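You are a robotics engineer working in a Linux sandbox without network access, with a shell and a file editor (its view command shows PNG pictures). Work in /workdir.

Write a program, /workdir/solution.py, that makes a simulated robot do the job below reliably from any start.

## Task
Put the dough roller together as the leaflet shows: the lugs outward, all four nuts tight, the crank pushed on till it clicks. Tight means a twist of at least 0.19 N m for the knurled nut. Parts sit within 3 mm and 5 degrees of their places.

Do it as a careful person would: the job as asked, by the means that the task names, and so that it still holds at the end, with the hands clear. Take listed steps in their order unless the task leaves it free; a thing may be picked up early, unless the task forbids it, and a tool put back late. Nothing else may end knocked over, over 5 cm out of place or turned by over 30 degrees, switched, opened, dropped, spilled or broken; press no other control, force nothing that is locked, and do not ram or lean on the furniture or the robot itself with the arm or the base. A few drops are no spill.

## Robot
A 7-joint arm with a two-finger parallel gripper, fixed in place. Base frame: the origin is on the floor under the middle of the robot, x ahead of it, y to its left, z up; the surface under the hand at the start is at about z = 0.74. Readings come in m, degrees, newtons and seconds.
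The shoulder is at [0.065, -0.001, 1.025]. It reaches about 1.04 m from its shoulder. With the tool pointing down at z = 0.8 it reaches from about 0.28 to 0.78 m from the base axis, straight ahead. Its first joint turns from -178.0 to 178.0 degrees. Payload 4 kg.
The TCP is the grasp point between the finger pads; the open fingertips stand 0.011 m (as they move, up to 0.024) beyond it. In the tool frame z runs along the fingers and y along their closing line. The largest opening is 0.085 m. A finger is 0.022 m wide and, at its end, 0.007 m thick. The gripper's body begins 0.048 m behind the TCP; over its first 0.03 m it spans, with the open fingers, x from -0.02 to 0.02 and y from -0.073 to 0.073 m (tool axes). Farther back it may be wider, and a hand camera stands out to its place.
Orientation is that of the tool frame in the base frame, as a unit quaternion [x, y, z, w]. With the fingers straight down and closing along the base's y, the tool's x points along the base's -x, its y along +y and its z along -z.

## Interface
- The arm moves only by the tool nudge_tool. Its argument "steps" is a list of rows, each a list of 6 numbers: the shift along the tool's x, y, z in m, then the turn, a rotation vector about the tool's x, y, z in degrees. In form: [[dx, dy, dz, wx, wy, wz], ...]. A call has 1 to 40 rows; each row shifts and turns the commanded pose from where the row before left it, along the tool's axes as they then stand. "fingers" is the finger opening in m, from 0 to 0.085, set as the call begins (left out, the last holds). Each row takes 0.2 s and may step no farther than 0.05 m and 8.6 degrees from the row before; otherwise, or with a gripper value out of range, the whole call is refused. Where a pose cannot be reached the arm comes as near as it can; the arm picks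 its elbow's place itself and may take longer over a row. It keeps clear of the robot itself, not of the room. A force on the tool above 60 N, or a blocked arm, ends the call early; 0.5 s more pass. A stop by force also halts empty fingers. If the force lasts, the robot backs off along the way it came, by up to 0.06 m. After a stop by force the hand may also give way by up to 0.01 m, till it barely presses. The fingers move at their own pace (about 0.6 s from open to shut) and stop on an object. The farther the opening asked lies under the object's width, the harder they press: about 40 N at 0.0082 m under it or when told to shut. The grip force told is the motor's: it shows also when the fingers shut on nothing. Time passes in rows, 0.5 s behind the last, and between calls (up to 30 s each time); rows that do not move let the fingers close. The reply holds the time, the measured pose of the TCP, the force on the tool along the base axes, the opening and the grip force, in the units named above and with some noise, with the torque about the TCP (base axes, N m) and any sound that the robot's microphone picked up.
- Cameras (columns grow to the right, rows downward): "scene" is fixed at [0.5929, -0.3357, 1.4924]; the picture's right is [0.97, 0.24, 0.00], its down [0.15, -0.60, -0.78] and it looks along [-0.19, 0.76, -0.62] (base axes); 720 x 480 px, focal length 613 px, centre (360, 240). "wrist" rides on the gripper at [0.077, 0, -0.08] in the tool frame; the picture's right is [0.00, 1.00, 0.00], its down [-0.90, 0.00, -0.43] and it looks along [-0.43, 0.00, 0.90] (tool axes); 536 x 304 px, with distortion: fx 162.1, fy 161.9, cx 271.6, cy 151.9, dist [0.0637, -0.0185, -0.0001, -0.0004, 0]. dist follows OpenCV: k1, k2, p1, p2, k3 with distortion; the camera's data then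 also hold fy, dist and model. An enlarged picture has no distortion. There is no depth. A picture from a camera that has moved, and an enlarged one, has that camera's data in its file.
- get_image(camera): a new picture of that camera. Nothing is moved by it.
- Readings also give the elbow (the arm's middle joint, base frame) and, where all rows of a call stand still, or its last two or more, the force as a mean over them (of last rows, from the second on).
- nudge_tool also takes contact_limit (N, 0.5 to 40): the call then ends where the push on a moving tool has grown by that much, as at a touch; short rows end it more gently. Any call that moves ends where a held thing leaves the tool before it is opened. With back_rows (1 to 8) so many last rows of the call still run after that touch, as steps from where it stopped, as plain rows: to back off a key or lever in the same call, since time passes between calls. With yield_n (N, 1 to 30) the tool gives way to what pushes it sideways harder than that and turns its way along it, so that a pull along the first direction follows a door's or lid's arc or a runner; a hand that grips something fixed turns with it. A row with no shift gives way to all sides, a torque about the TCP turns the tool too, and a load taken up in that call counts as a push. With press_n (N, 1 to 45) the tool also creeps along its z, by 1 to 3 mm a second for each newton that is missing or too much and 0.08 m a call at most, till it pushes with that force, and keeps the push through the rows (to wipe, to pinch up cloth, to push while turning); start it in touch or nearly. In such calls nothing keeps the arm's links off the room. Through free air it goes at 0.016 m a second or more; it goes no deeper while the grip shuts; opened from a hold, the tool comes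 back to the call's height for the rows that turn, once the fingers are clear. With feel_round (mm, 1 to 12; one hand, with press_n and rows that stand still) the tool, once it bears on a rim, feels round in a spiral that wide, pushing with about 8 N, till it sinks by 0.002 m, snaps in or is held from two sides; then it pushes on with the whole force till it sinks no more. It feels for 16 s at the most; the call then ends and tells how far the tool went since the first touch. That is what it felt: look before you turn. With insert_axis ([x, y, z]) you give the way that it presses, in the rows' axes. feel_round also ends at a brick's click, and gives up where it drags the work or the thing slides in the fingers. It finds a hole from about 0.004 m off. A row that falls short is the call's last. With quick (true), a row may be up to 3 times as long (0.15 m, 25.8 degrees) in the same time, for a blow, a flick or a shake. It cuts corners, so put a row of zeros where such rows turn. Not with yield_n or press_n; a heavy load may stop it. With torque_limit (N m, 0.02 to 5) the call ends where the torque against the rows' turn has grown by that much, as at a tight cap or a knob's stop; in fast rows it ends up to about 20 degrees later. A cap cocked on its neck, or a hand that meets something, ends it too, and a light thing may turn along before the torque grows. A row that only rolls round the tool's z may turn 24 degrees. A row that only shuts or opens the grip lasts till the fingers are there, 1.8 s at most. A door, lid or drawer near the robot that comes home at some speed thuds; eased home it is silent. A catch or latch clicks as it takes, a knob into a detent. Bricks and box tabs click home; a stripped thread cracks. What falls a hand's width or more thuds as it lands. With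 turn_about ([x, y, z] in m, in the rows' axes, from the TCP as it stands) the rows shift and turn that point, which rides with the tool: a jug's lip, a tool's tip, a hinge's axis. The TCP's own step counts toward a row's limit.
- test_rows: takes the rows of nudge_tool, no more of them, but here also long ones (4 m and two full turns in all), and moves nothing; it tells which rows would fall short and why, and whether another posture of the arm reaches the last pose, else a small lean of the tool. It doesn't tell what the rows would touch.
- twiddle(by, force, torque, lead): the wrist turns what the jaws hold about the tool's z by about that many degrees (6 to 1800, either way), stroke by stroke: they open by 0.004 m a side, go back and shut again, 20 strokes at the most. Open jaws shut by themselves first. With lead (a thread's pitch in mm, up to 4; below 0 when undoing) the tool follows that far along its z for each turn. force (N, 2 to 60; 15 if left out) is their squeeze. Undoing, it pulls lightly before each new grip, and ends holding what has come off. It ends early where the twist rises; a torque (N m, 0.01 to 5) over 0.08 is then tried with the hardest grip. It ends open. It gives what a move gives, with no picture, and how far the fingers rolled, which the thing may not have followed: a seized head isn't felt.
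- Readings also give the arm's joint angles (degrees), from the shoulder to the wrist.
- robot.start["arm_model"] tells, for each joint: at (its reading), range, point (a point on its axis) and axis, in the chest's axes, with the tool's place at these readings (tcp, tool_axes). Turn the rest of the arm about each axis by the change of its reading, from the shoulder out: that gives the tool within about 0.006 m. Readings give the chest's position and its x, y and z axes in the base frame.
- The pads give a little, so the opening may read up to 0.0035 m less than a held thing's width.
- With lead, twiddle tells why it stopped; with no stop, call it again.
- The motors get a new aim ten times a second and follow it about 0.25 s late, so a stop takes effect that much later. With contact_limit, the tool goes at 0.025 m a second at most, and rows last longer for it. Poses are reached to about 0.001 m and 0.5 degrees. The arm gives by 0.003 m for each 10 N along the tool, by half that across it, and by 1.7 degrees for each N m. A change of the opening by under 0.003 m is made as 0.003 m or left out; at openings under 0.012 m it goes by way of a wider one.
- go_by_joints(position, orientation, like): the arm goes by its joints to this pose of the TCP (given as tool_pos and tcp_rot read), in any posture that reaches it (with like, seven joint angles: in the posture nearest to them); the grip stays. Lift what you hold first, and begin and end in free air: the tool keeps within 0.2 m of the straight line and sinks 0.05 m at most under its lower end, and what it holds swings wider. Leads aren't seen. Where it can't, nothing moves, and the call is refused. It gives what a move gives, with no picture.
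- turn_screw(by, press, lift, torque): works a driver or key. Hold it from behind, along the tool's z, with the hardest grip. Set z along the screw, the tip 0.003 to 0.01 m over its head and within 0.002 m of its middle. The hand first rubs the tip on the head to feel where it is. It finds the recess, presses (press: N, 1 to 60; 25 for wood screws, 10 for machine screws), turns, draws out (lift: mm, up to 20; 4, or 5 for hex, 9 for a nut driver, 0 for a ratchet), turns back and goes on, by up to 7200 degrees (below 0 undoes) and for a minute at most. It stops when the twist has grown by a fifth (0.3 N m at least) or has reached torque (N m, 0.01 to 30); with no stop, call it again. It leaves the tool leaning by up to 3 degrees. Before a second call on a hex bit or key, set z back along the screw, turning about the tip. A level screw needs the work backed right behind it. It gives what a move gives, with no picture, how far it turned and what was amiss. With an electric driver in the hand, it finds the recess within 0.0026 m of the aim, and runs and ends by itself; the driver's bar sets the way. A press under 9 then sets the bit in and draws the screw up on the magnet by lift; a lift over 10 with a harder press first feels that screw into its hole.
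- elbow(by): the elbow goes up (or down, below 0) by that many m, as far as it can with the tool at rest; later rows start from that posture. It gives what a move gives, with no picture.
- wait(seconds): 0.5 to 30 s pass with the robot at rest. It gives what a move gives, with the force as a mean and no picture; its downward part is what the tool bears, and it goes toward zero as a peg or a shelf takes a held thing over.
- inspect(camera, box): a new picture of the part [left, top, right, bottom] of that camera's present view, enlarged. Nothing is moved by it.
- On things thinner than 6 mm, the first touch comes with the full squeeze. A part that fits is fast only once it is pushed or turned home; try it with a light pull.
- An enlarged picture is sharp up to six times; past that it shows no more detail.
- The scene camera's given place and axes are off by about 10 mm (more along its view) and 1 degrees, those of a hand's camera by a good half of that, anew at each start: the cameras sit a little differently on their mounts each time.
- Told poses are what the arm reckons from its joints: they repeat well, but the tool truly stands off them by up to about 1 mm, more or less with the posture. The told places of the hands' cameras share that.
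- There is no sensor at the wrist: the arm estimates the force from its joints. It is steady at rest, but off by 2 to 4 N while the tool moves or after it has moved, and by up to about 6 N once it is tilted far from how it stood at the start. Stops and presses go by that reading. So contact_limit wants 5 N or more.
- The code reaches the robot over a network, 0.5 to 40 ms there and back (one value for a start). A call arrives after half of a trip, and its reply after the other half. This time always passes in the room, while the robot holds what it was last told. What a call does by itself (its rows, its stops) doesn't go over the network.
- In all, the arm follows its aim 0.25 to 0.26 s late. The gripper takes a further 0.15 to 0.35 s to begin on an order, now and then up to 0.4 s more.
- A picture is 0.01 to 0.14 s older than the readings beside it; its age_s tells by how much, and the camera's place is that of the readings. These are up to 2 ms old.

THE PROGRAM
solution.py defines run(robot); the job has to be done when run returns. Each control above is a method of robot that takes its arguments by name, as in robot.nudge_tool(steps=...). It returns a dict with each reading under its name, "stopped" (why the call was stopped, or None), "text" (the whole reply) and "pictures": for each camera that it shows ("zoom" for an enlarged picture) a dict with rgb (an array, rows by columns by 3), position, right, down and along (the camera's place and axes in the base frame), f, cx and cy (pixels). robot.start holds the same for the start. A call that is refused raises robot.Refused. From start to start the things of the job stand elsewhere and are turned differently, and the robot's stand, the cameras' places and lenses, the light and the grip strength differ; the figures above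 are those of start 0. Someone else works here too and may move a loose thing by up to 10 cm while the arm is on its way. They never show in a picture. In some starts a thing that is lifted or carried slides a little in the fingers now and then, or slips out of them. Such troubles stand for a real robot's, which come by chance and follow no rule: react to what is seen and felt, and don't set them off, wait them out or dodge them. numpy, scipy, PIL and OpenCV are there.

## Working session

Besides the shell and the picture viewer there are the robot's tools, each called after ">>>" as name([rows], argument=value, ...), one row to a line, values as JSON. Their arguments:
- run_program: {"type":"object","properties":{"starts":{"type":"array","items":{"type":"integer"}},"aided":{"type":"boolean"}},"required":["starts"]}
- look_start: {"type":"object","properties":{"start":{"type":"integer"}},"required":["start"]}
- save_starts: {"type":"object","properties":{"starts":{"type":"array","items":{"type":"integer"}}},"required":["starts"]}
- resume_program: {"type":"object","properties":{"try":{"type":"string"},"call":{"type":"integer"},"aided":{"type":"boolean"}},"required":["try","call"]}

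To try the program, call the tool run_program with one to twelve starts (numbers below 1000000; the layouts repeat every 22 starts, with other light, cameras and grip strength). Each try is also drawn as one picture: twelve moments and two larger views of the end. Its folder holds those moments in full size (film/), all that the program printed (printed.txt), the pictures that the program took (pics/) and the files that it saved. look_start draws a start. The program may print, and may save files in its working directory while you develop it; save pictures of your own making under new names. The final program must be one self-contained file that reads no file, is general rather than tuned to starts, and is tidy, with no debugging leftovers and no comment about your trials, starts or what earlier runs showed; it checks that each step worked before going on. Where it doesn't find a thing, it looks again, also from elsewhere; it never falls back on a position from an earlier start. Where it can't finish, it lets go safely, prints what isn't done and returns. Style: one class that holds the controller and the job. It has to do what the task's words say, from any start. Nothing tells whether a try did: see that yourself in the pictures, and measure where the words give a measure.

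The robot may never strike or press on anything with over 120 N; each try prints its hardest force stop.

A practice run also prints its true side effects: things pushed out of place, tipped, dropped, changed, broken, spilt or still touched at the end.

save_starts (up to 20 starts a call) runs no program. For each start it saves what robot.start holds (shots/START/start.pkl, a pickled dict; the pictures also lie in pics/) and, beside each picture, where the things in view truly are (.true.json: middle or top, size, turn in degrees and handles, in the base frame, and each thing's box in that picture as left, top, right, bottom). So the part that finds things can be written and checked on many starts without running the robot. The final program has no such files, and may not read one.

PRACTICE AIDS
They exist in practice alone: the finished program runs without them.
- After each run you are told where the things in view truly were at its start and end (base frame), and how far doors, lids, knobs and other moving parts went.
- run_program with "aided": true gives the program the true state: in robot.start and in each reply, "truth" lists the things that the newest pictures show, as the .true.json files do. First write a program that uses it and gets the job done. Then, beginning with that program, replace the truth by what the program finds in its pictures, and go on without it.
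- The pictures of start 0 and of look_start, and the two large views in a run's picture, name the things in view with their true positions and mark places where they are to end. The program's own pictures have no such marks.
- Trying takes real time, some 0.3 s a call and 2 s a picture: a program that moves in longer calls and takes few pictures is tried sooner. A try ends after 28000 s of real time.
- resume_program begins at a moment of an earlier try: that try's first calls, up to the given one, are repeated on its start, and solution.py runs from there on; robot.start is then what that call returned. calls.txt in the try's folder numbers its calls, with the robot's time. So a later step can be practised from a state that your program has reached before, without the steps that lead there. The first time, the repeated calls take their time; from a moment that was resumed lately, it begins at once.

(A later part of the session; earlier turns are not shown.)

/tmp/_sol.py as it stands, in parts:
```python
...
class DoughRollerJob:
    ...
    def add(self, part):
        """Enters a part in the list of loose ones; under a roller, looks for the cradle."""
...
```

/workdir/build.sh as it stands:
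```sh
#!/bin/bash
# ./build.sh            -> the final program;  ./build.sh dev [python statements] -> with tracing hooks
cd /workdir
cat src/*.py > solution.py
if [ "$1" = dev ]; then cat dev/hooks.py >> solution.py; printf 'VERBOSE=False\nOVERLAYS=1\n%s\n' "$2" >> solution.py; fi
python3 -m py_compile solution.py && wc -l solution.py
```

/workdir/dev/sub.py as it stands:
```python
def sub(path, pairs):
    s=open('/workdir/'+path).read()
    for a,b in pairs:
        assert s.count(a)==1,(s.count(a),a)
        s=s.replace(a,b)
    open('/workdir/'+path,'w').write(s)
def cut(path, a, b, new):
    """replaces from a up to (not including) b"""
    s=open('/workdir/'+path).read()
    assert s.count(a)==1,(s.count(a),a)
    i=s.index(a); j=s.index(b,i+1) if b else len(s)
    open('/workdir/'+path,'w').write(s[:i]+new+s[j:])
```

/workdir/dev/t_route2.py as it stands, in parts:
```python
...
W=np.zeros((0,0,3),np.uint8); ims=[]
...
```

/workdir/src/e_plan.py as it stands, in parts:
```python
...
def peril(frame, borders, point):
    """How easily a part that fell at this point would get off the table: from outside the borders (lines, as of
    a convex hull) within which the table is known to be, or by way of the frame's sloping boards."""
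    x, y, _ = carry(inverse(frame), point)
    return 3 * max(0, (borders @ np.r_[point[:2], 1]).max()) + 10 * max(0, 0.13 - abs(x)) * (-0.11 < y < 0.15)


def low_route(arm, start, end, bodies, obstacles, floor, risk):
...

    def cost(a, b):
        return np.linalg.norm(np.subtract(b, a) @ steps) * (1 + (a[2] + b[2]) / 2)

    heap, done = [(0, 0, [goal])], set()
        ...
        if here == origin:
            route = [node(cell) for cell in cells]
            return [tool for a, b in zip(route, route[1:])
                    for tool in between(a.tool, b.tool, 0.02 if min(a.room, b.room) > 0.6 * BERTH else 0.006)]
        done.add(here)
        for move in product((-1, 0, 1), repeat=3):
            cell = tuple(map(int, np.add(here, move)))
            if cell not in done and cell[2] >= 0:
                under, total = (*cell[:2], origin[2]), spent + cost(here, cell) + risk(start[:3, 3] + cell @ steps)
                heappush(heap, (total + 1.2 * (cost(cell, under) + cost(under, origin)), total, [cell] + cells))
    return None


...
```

View /workdir/dev/m.png

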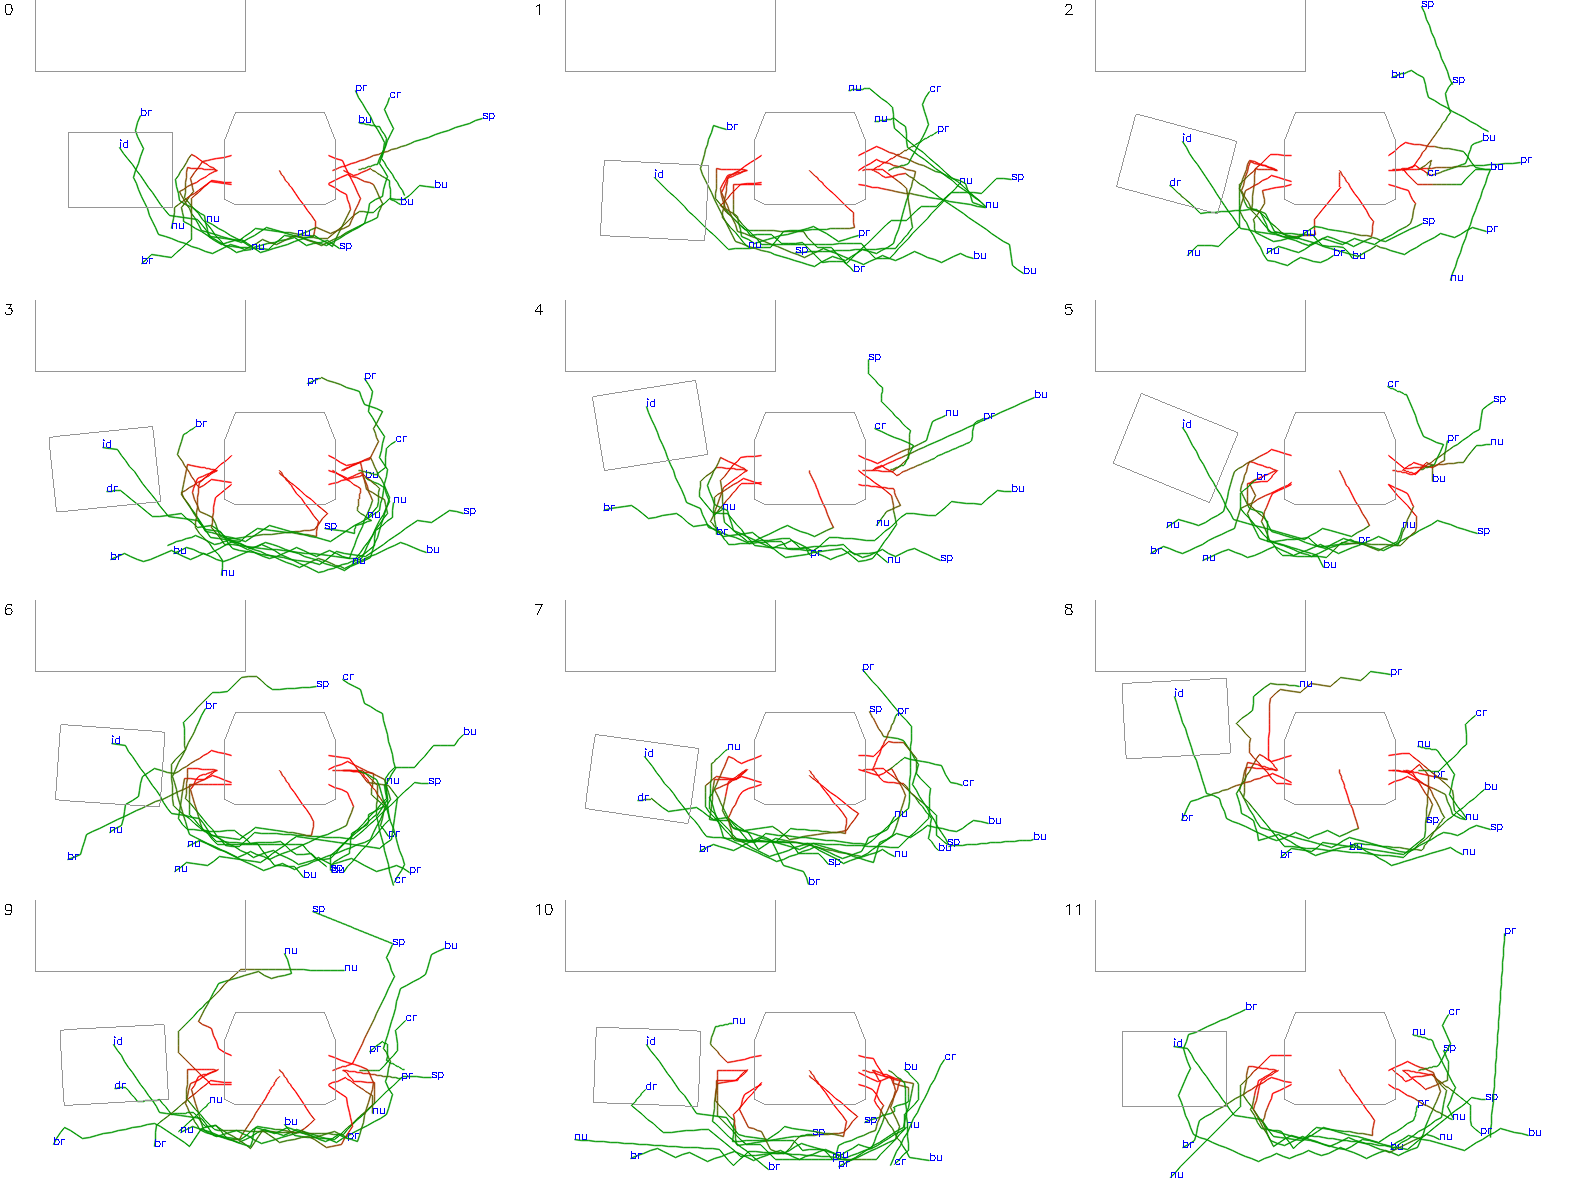

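```bash
cd /workdir; python - <<'E'
import sys; sys.path.insert(0,'dev')
from sub import *
sub('src/e_plan.py',[
("""    return 3 * max(0, (borders @ np.r_[point[:2], 1]).max()) + 10 * max(0, 0.13 - abs(x)) * (-0.11 < y < 0.15)
""","""    slope = 8 * (-0.11 < y < 0.15) + 25 * (-0.11 < y < -0.035)
    return 3 * max(0, (borders @ np.r_[point[:2], 1]).max()) + slope * max(0, 0.13 - abs(x))
""")])
E
export OMP_NUM_THREADS=1 OPENBLAS_NUM_THREADS=1; (timeout 570 python dev/t_route2.py 0 1 2 3 4 5 > /tmp/r0.txt 2>&1 &  timeout 570 python dev/t_route2.py 6 7 8 9 10 11 > /tmp/r1.txt 2>&1; wait); cat /tmp/r0.txt /tmp/r1.txt | grep "NONE [1-9]\|roller True [0-9]\|^n "; python -c "
from PIL import Image
a,b=Image.open('dev/m0.png'),Image.open('dev/m6.png'); W=Image.new('RGB',(a.width,a.height+b.height)); W.paste(a,(0,0)); W.paste(b,(0,a.height)); W.save('dev/m.png')"
```

```text
0 idle roller True 2.3s rows 66 len 0.88 high 0.32 room 16
0 pressure block True NONE 12.5s [51.0, 74.0, 0.0, 19.0, 9.0, 82.0, 113.0] [47.0, 36.0, 0.0, 71.0, 10.0, 73.0, 85.0]
1 idle roller True 1.7s rows 66 len 0.86 high 0.32 room 13
2 driving roller True 6.1s rows 48 len 0.55 high 0.42 room 11
2 idle roller True 2.5s rows 61 len 0.83 high 0.36 room 13
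3 driving roller True 1.6s rows 68 len 0.85 high 0.38 room 13
3 idle roller True 2.6s rows 68 len 0.93 high 0.32 room 16
4 idle roller True 3.9s rows 98 len 1.32 high 0.34 room 13
5 idle roller True 3.5s rows 92 len 1.27 high 0.34 room 13
n 98 old len/high/area [0.621 0.588 0.148] new [0.528 0.215 0.057] cpu 0.9 12.5 found 0.94 rows 38.0
6 idle roller True 1.8s rows 94 len 1.26 high 0.35 room 13
7 driving roller True 4.1s rows 66 len 0.84 high 0.36 room 16
7 idle roller True 2.1s rows 71 len 0.94 high 0.34 room 17
7 nut True NONE 11.9s [-43.0, 36.0, 0.0, 106.0, 0.0, 38.0, -107.0] [-41.0, 32.0, 0.0, 73.0, 0.0, 74.0, 86.0]
8 idle roller True 3.1s rows 101 len 1.33 high 0.35 room 14
9 bush True NONE 10.5s [42.0, 30.0, 0.0, 121.0, -19.0, 23.0, 67.0] [18.0, 18.0, 0.0, 103.0, -11.0, 56.0, 78.0]
9 driving roller True 1.2s rows 74 len 0.53 high 0.36 room 13
9 idle roller True 2.0s rows 61 len 0.80 high 0.38 room 12
10 driving roller True 1.8s rows 74 len 0.94 high 0.37 room 17
10 idle roller True 1.1s rows 65 len 0.88 high 0.34 room 16
10 pressure block False NONE 12.3s [-44.0, 76.0, 0.0, 15.0, 9.0, 84.0, -67.0] [-65.0, 34.0, 0.0, 106.0, 2.0, 29.0, -6.0]
10 nut False NONE 14.3s [-18.0, 61.0, 0.0, 65.0, 33.0, 65.0, 62.0] [-63.0, 62.0, 0.0, 53.0, 4.0, 95.0, 7.0]
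11 idle roller True 2.5s rows 70 len 0.92 high 0.32 room 17
n 105 old len/high/area [0.636 0.599 0.151] new [0.552 0.217 0.059] cpu 1.5 14.3 found 0.92 rows 39.0
```

View /workdir/dev/m.png

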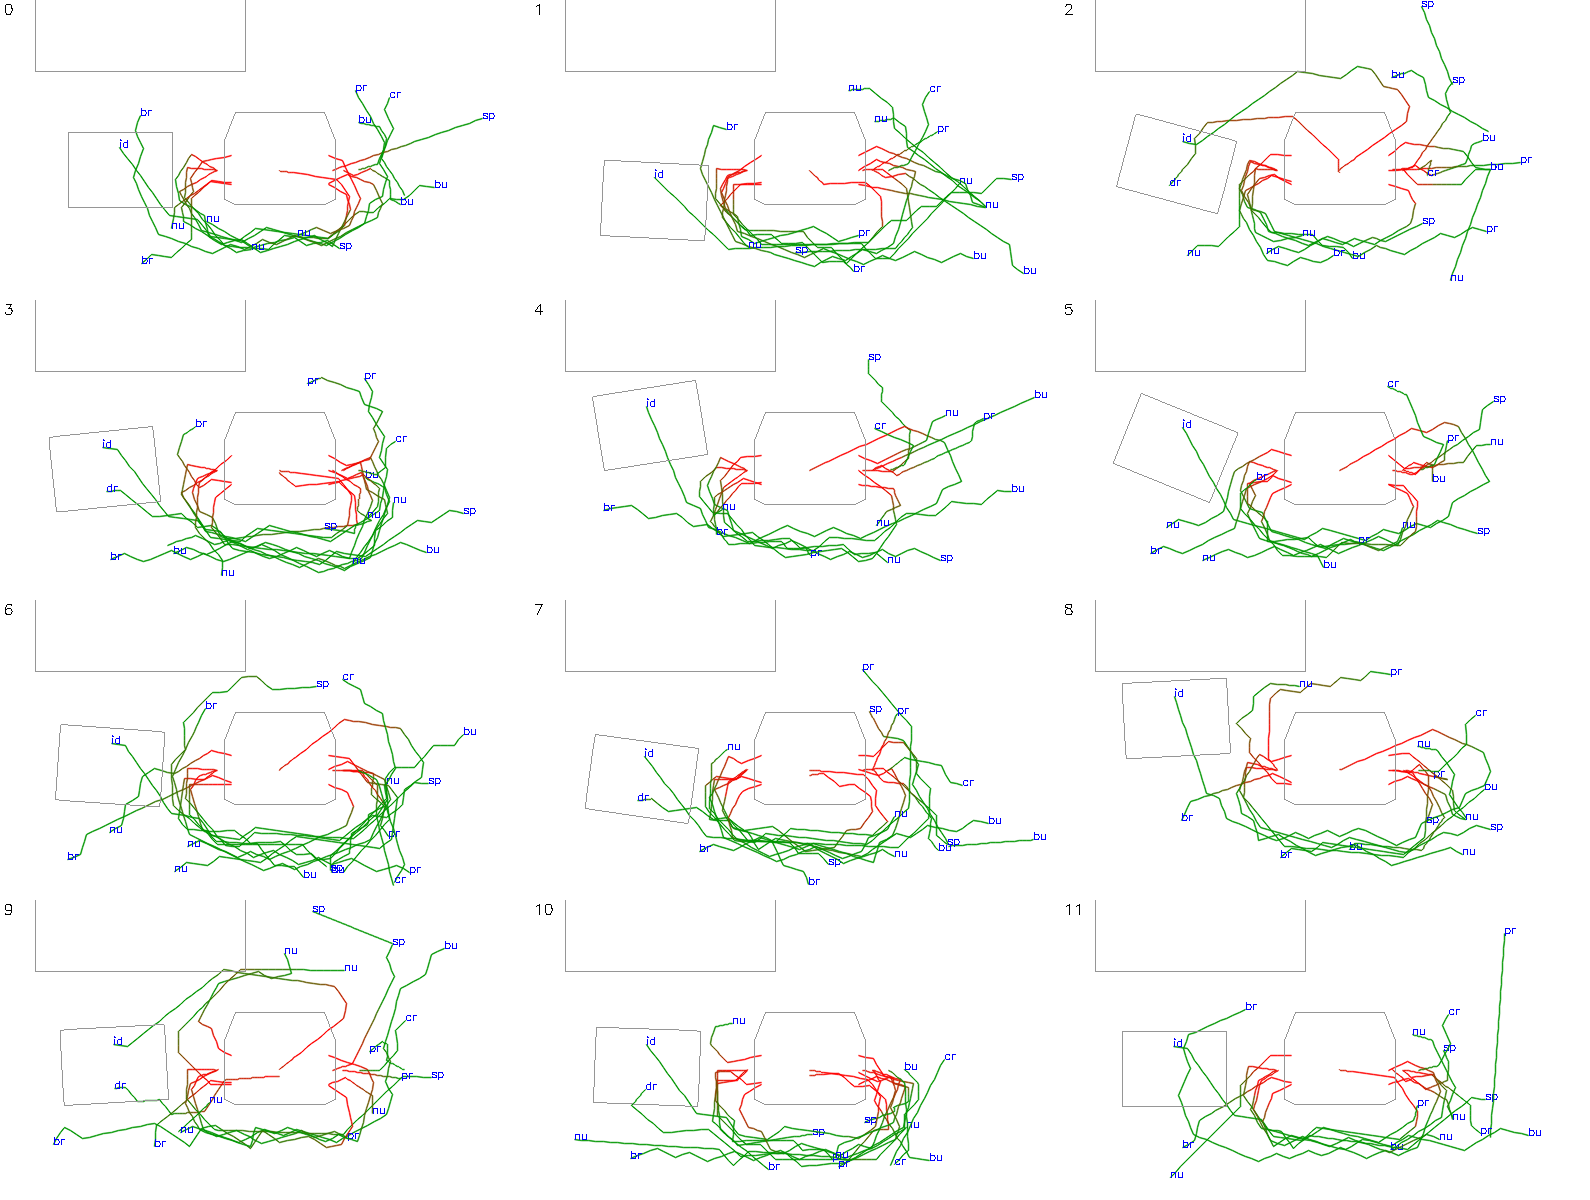

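```bash
cd /workdir; python - <<'E'
import sys; sys.path.insert(0,'dev')
from sub import *
sub('src/e_plan.py',[
("""    slope = 8 * (-0.11 < y < 0.15) + 25 * (-0.11 < y < -0.035)
    return 3 * max(0, (borders @ np.r_[point[:2], 1]).max()) + slope * max(0, 0.13 - abs(x))
""","""    boards = (8 * (-0.11 < y < 0.15) + 16 * (-0.11 < y < -0.035)) * np.clip((0.135 - abs(x)) / 0.045, 0, 1)
    return boards + 100 * max(0, (borders @ np.r_[point[:2], 1]).max())
"""),
("""    def cost(a, b):
        return np.linalg.norm(np.subtract(b, a) @ steps) * (1 + (a[2] + b[2]) / 2)
""","""    def cost(a, b, more=0):
        return np.linalg.norm(np.subtract(b, a) @ steps) * (1 + (a[2] + b[2]) / 2 + more)
"""),
("""                under, total = (*cell[:2], origin[2]), spent + cost(here, cell) + risk(start[:3, 3] + cell @ steps)
""","""                total = spent + cost(here, cell, risk(start[:3, 3] + np.add(here, cell) / 2 @ steps))
                under = (*cell[:2], origin[2])
""")])
E
export OMP_NUM_THREADS=1 OPENBLAS_NUM_THREADS=1; (timeout 570 python dev/t_route2.py 0 1 2 3 4 5 > /tmp/r0.txt 2>&1 &  timeout 570 python dev/t_route2.py 6 7 8 9 10 11 > /tmp/r1.txt 2>&1; wait); cat /tmp/r0.txt /tmp/r1.txt | grep "NONE [1-9]\|roller True [0-9]\|^n "; python -c "
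from PIL import Image
a,b=Image.open('dev/m0.png'),Image.open('dev/m6.png'); W=Image.new('RGB',(a.width,a.height+b.height)); W.paste(a,(0,0)); W.paste(b,(0,a.height)); W.save('dev/m.png')"
```

```text
0 pressure block True NONE 13.3s [51.0, 74.0, 0.0, 19.0, 9.0, 82.0, 113.0] [47.0, 36.0, 0.0, 71.0, 10.0, 73.0, 85.0]
n 98 old len/high/area [0.621 0.588 0.148] new [0.495 0.215 0.055] cpu 0.9 13.3 found 0.94 rows 35.0
9 driving roller True 1.4s rows 76 len 0.58 high 0.41 room 13
10 pressure block False NONE 13.4s [-44.0, 76.0, 0.0, 15.0, 9.0, 84.0, -67.0] [-65.0, 34.0, 0.0, 106.0, 2.0, 29.0, -6.0]
10 nut False NONE 15.4s [-18.0, 61.0, 0.0, 65.0, 33.0, 65.0, 62.0] [-63.0, 62.0, 0.0, 53.0, 4.0, 95.0, 7.0]
n 105 old len/high/area [0.636 0.599 0.151] new [0.511 0.215 0.056] cpu 1.4 15.4 found 0.94 rows 37.0
```

View /workdir/dev/m.png

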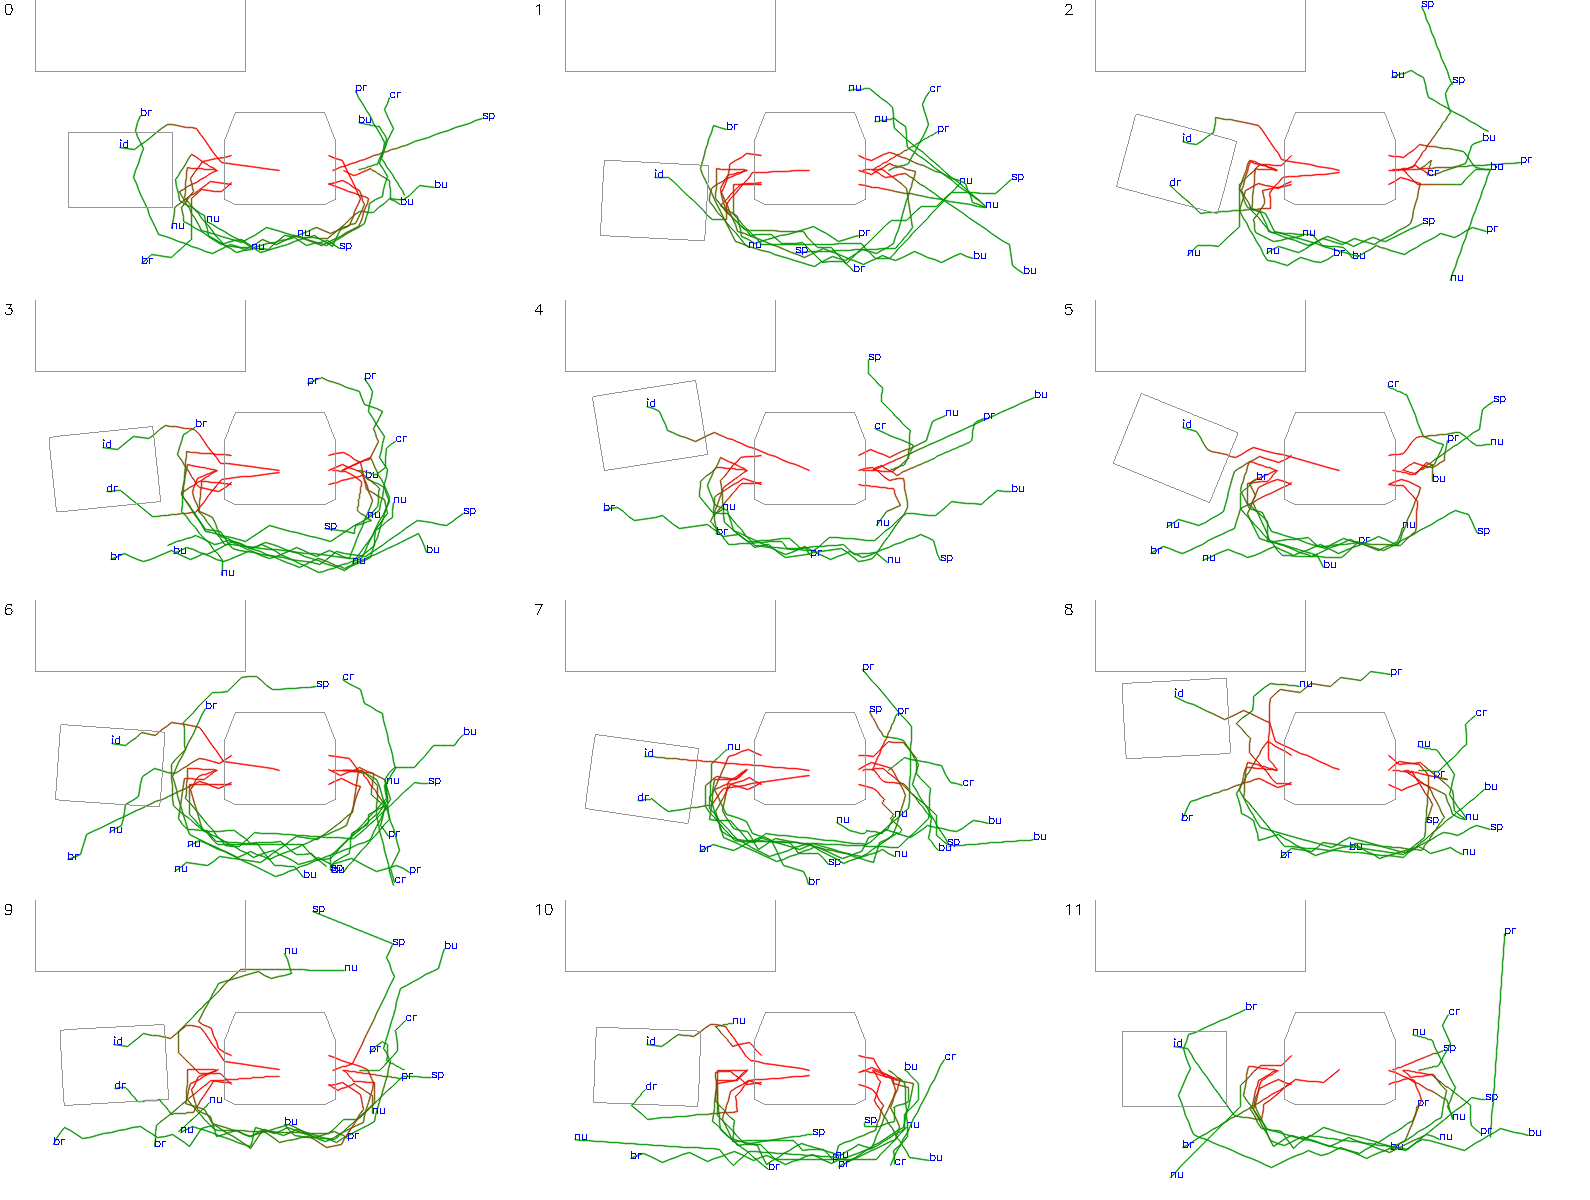

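```bash
cd /workdir; ./build.sh; awk 'length>120' solution.py; cp solution.py dev/old/solution_029.py; ./build.sh dev
```

```text
2013 solution.py
2163 solution.py
```

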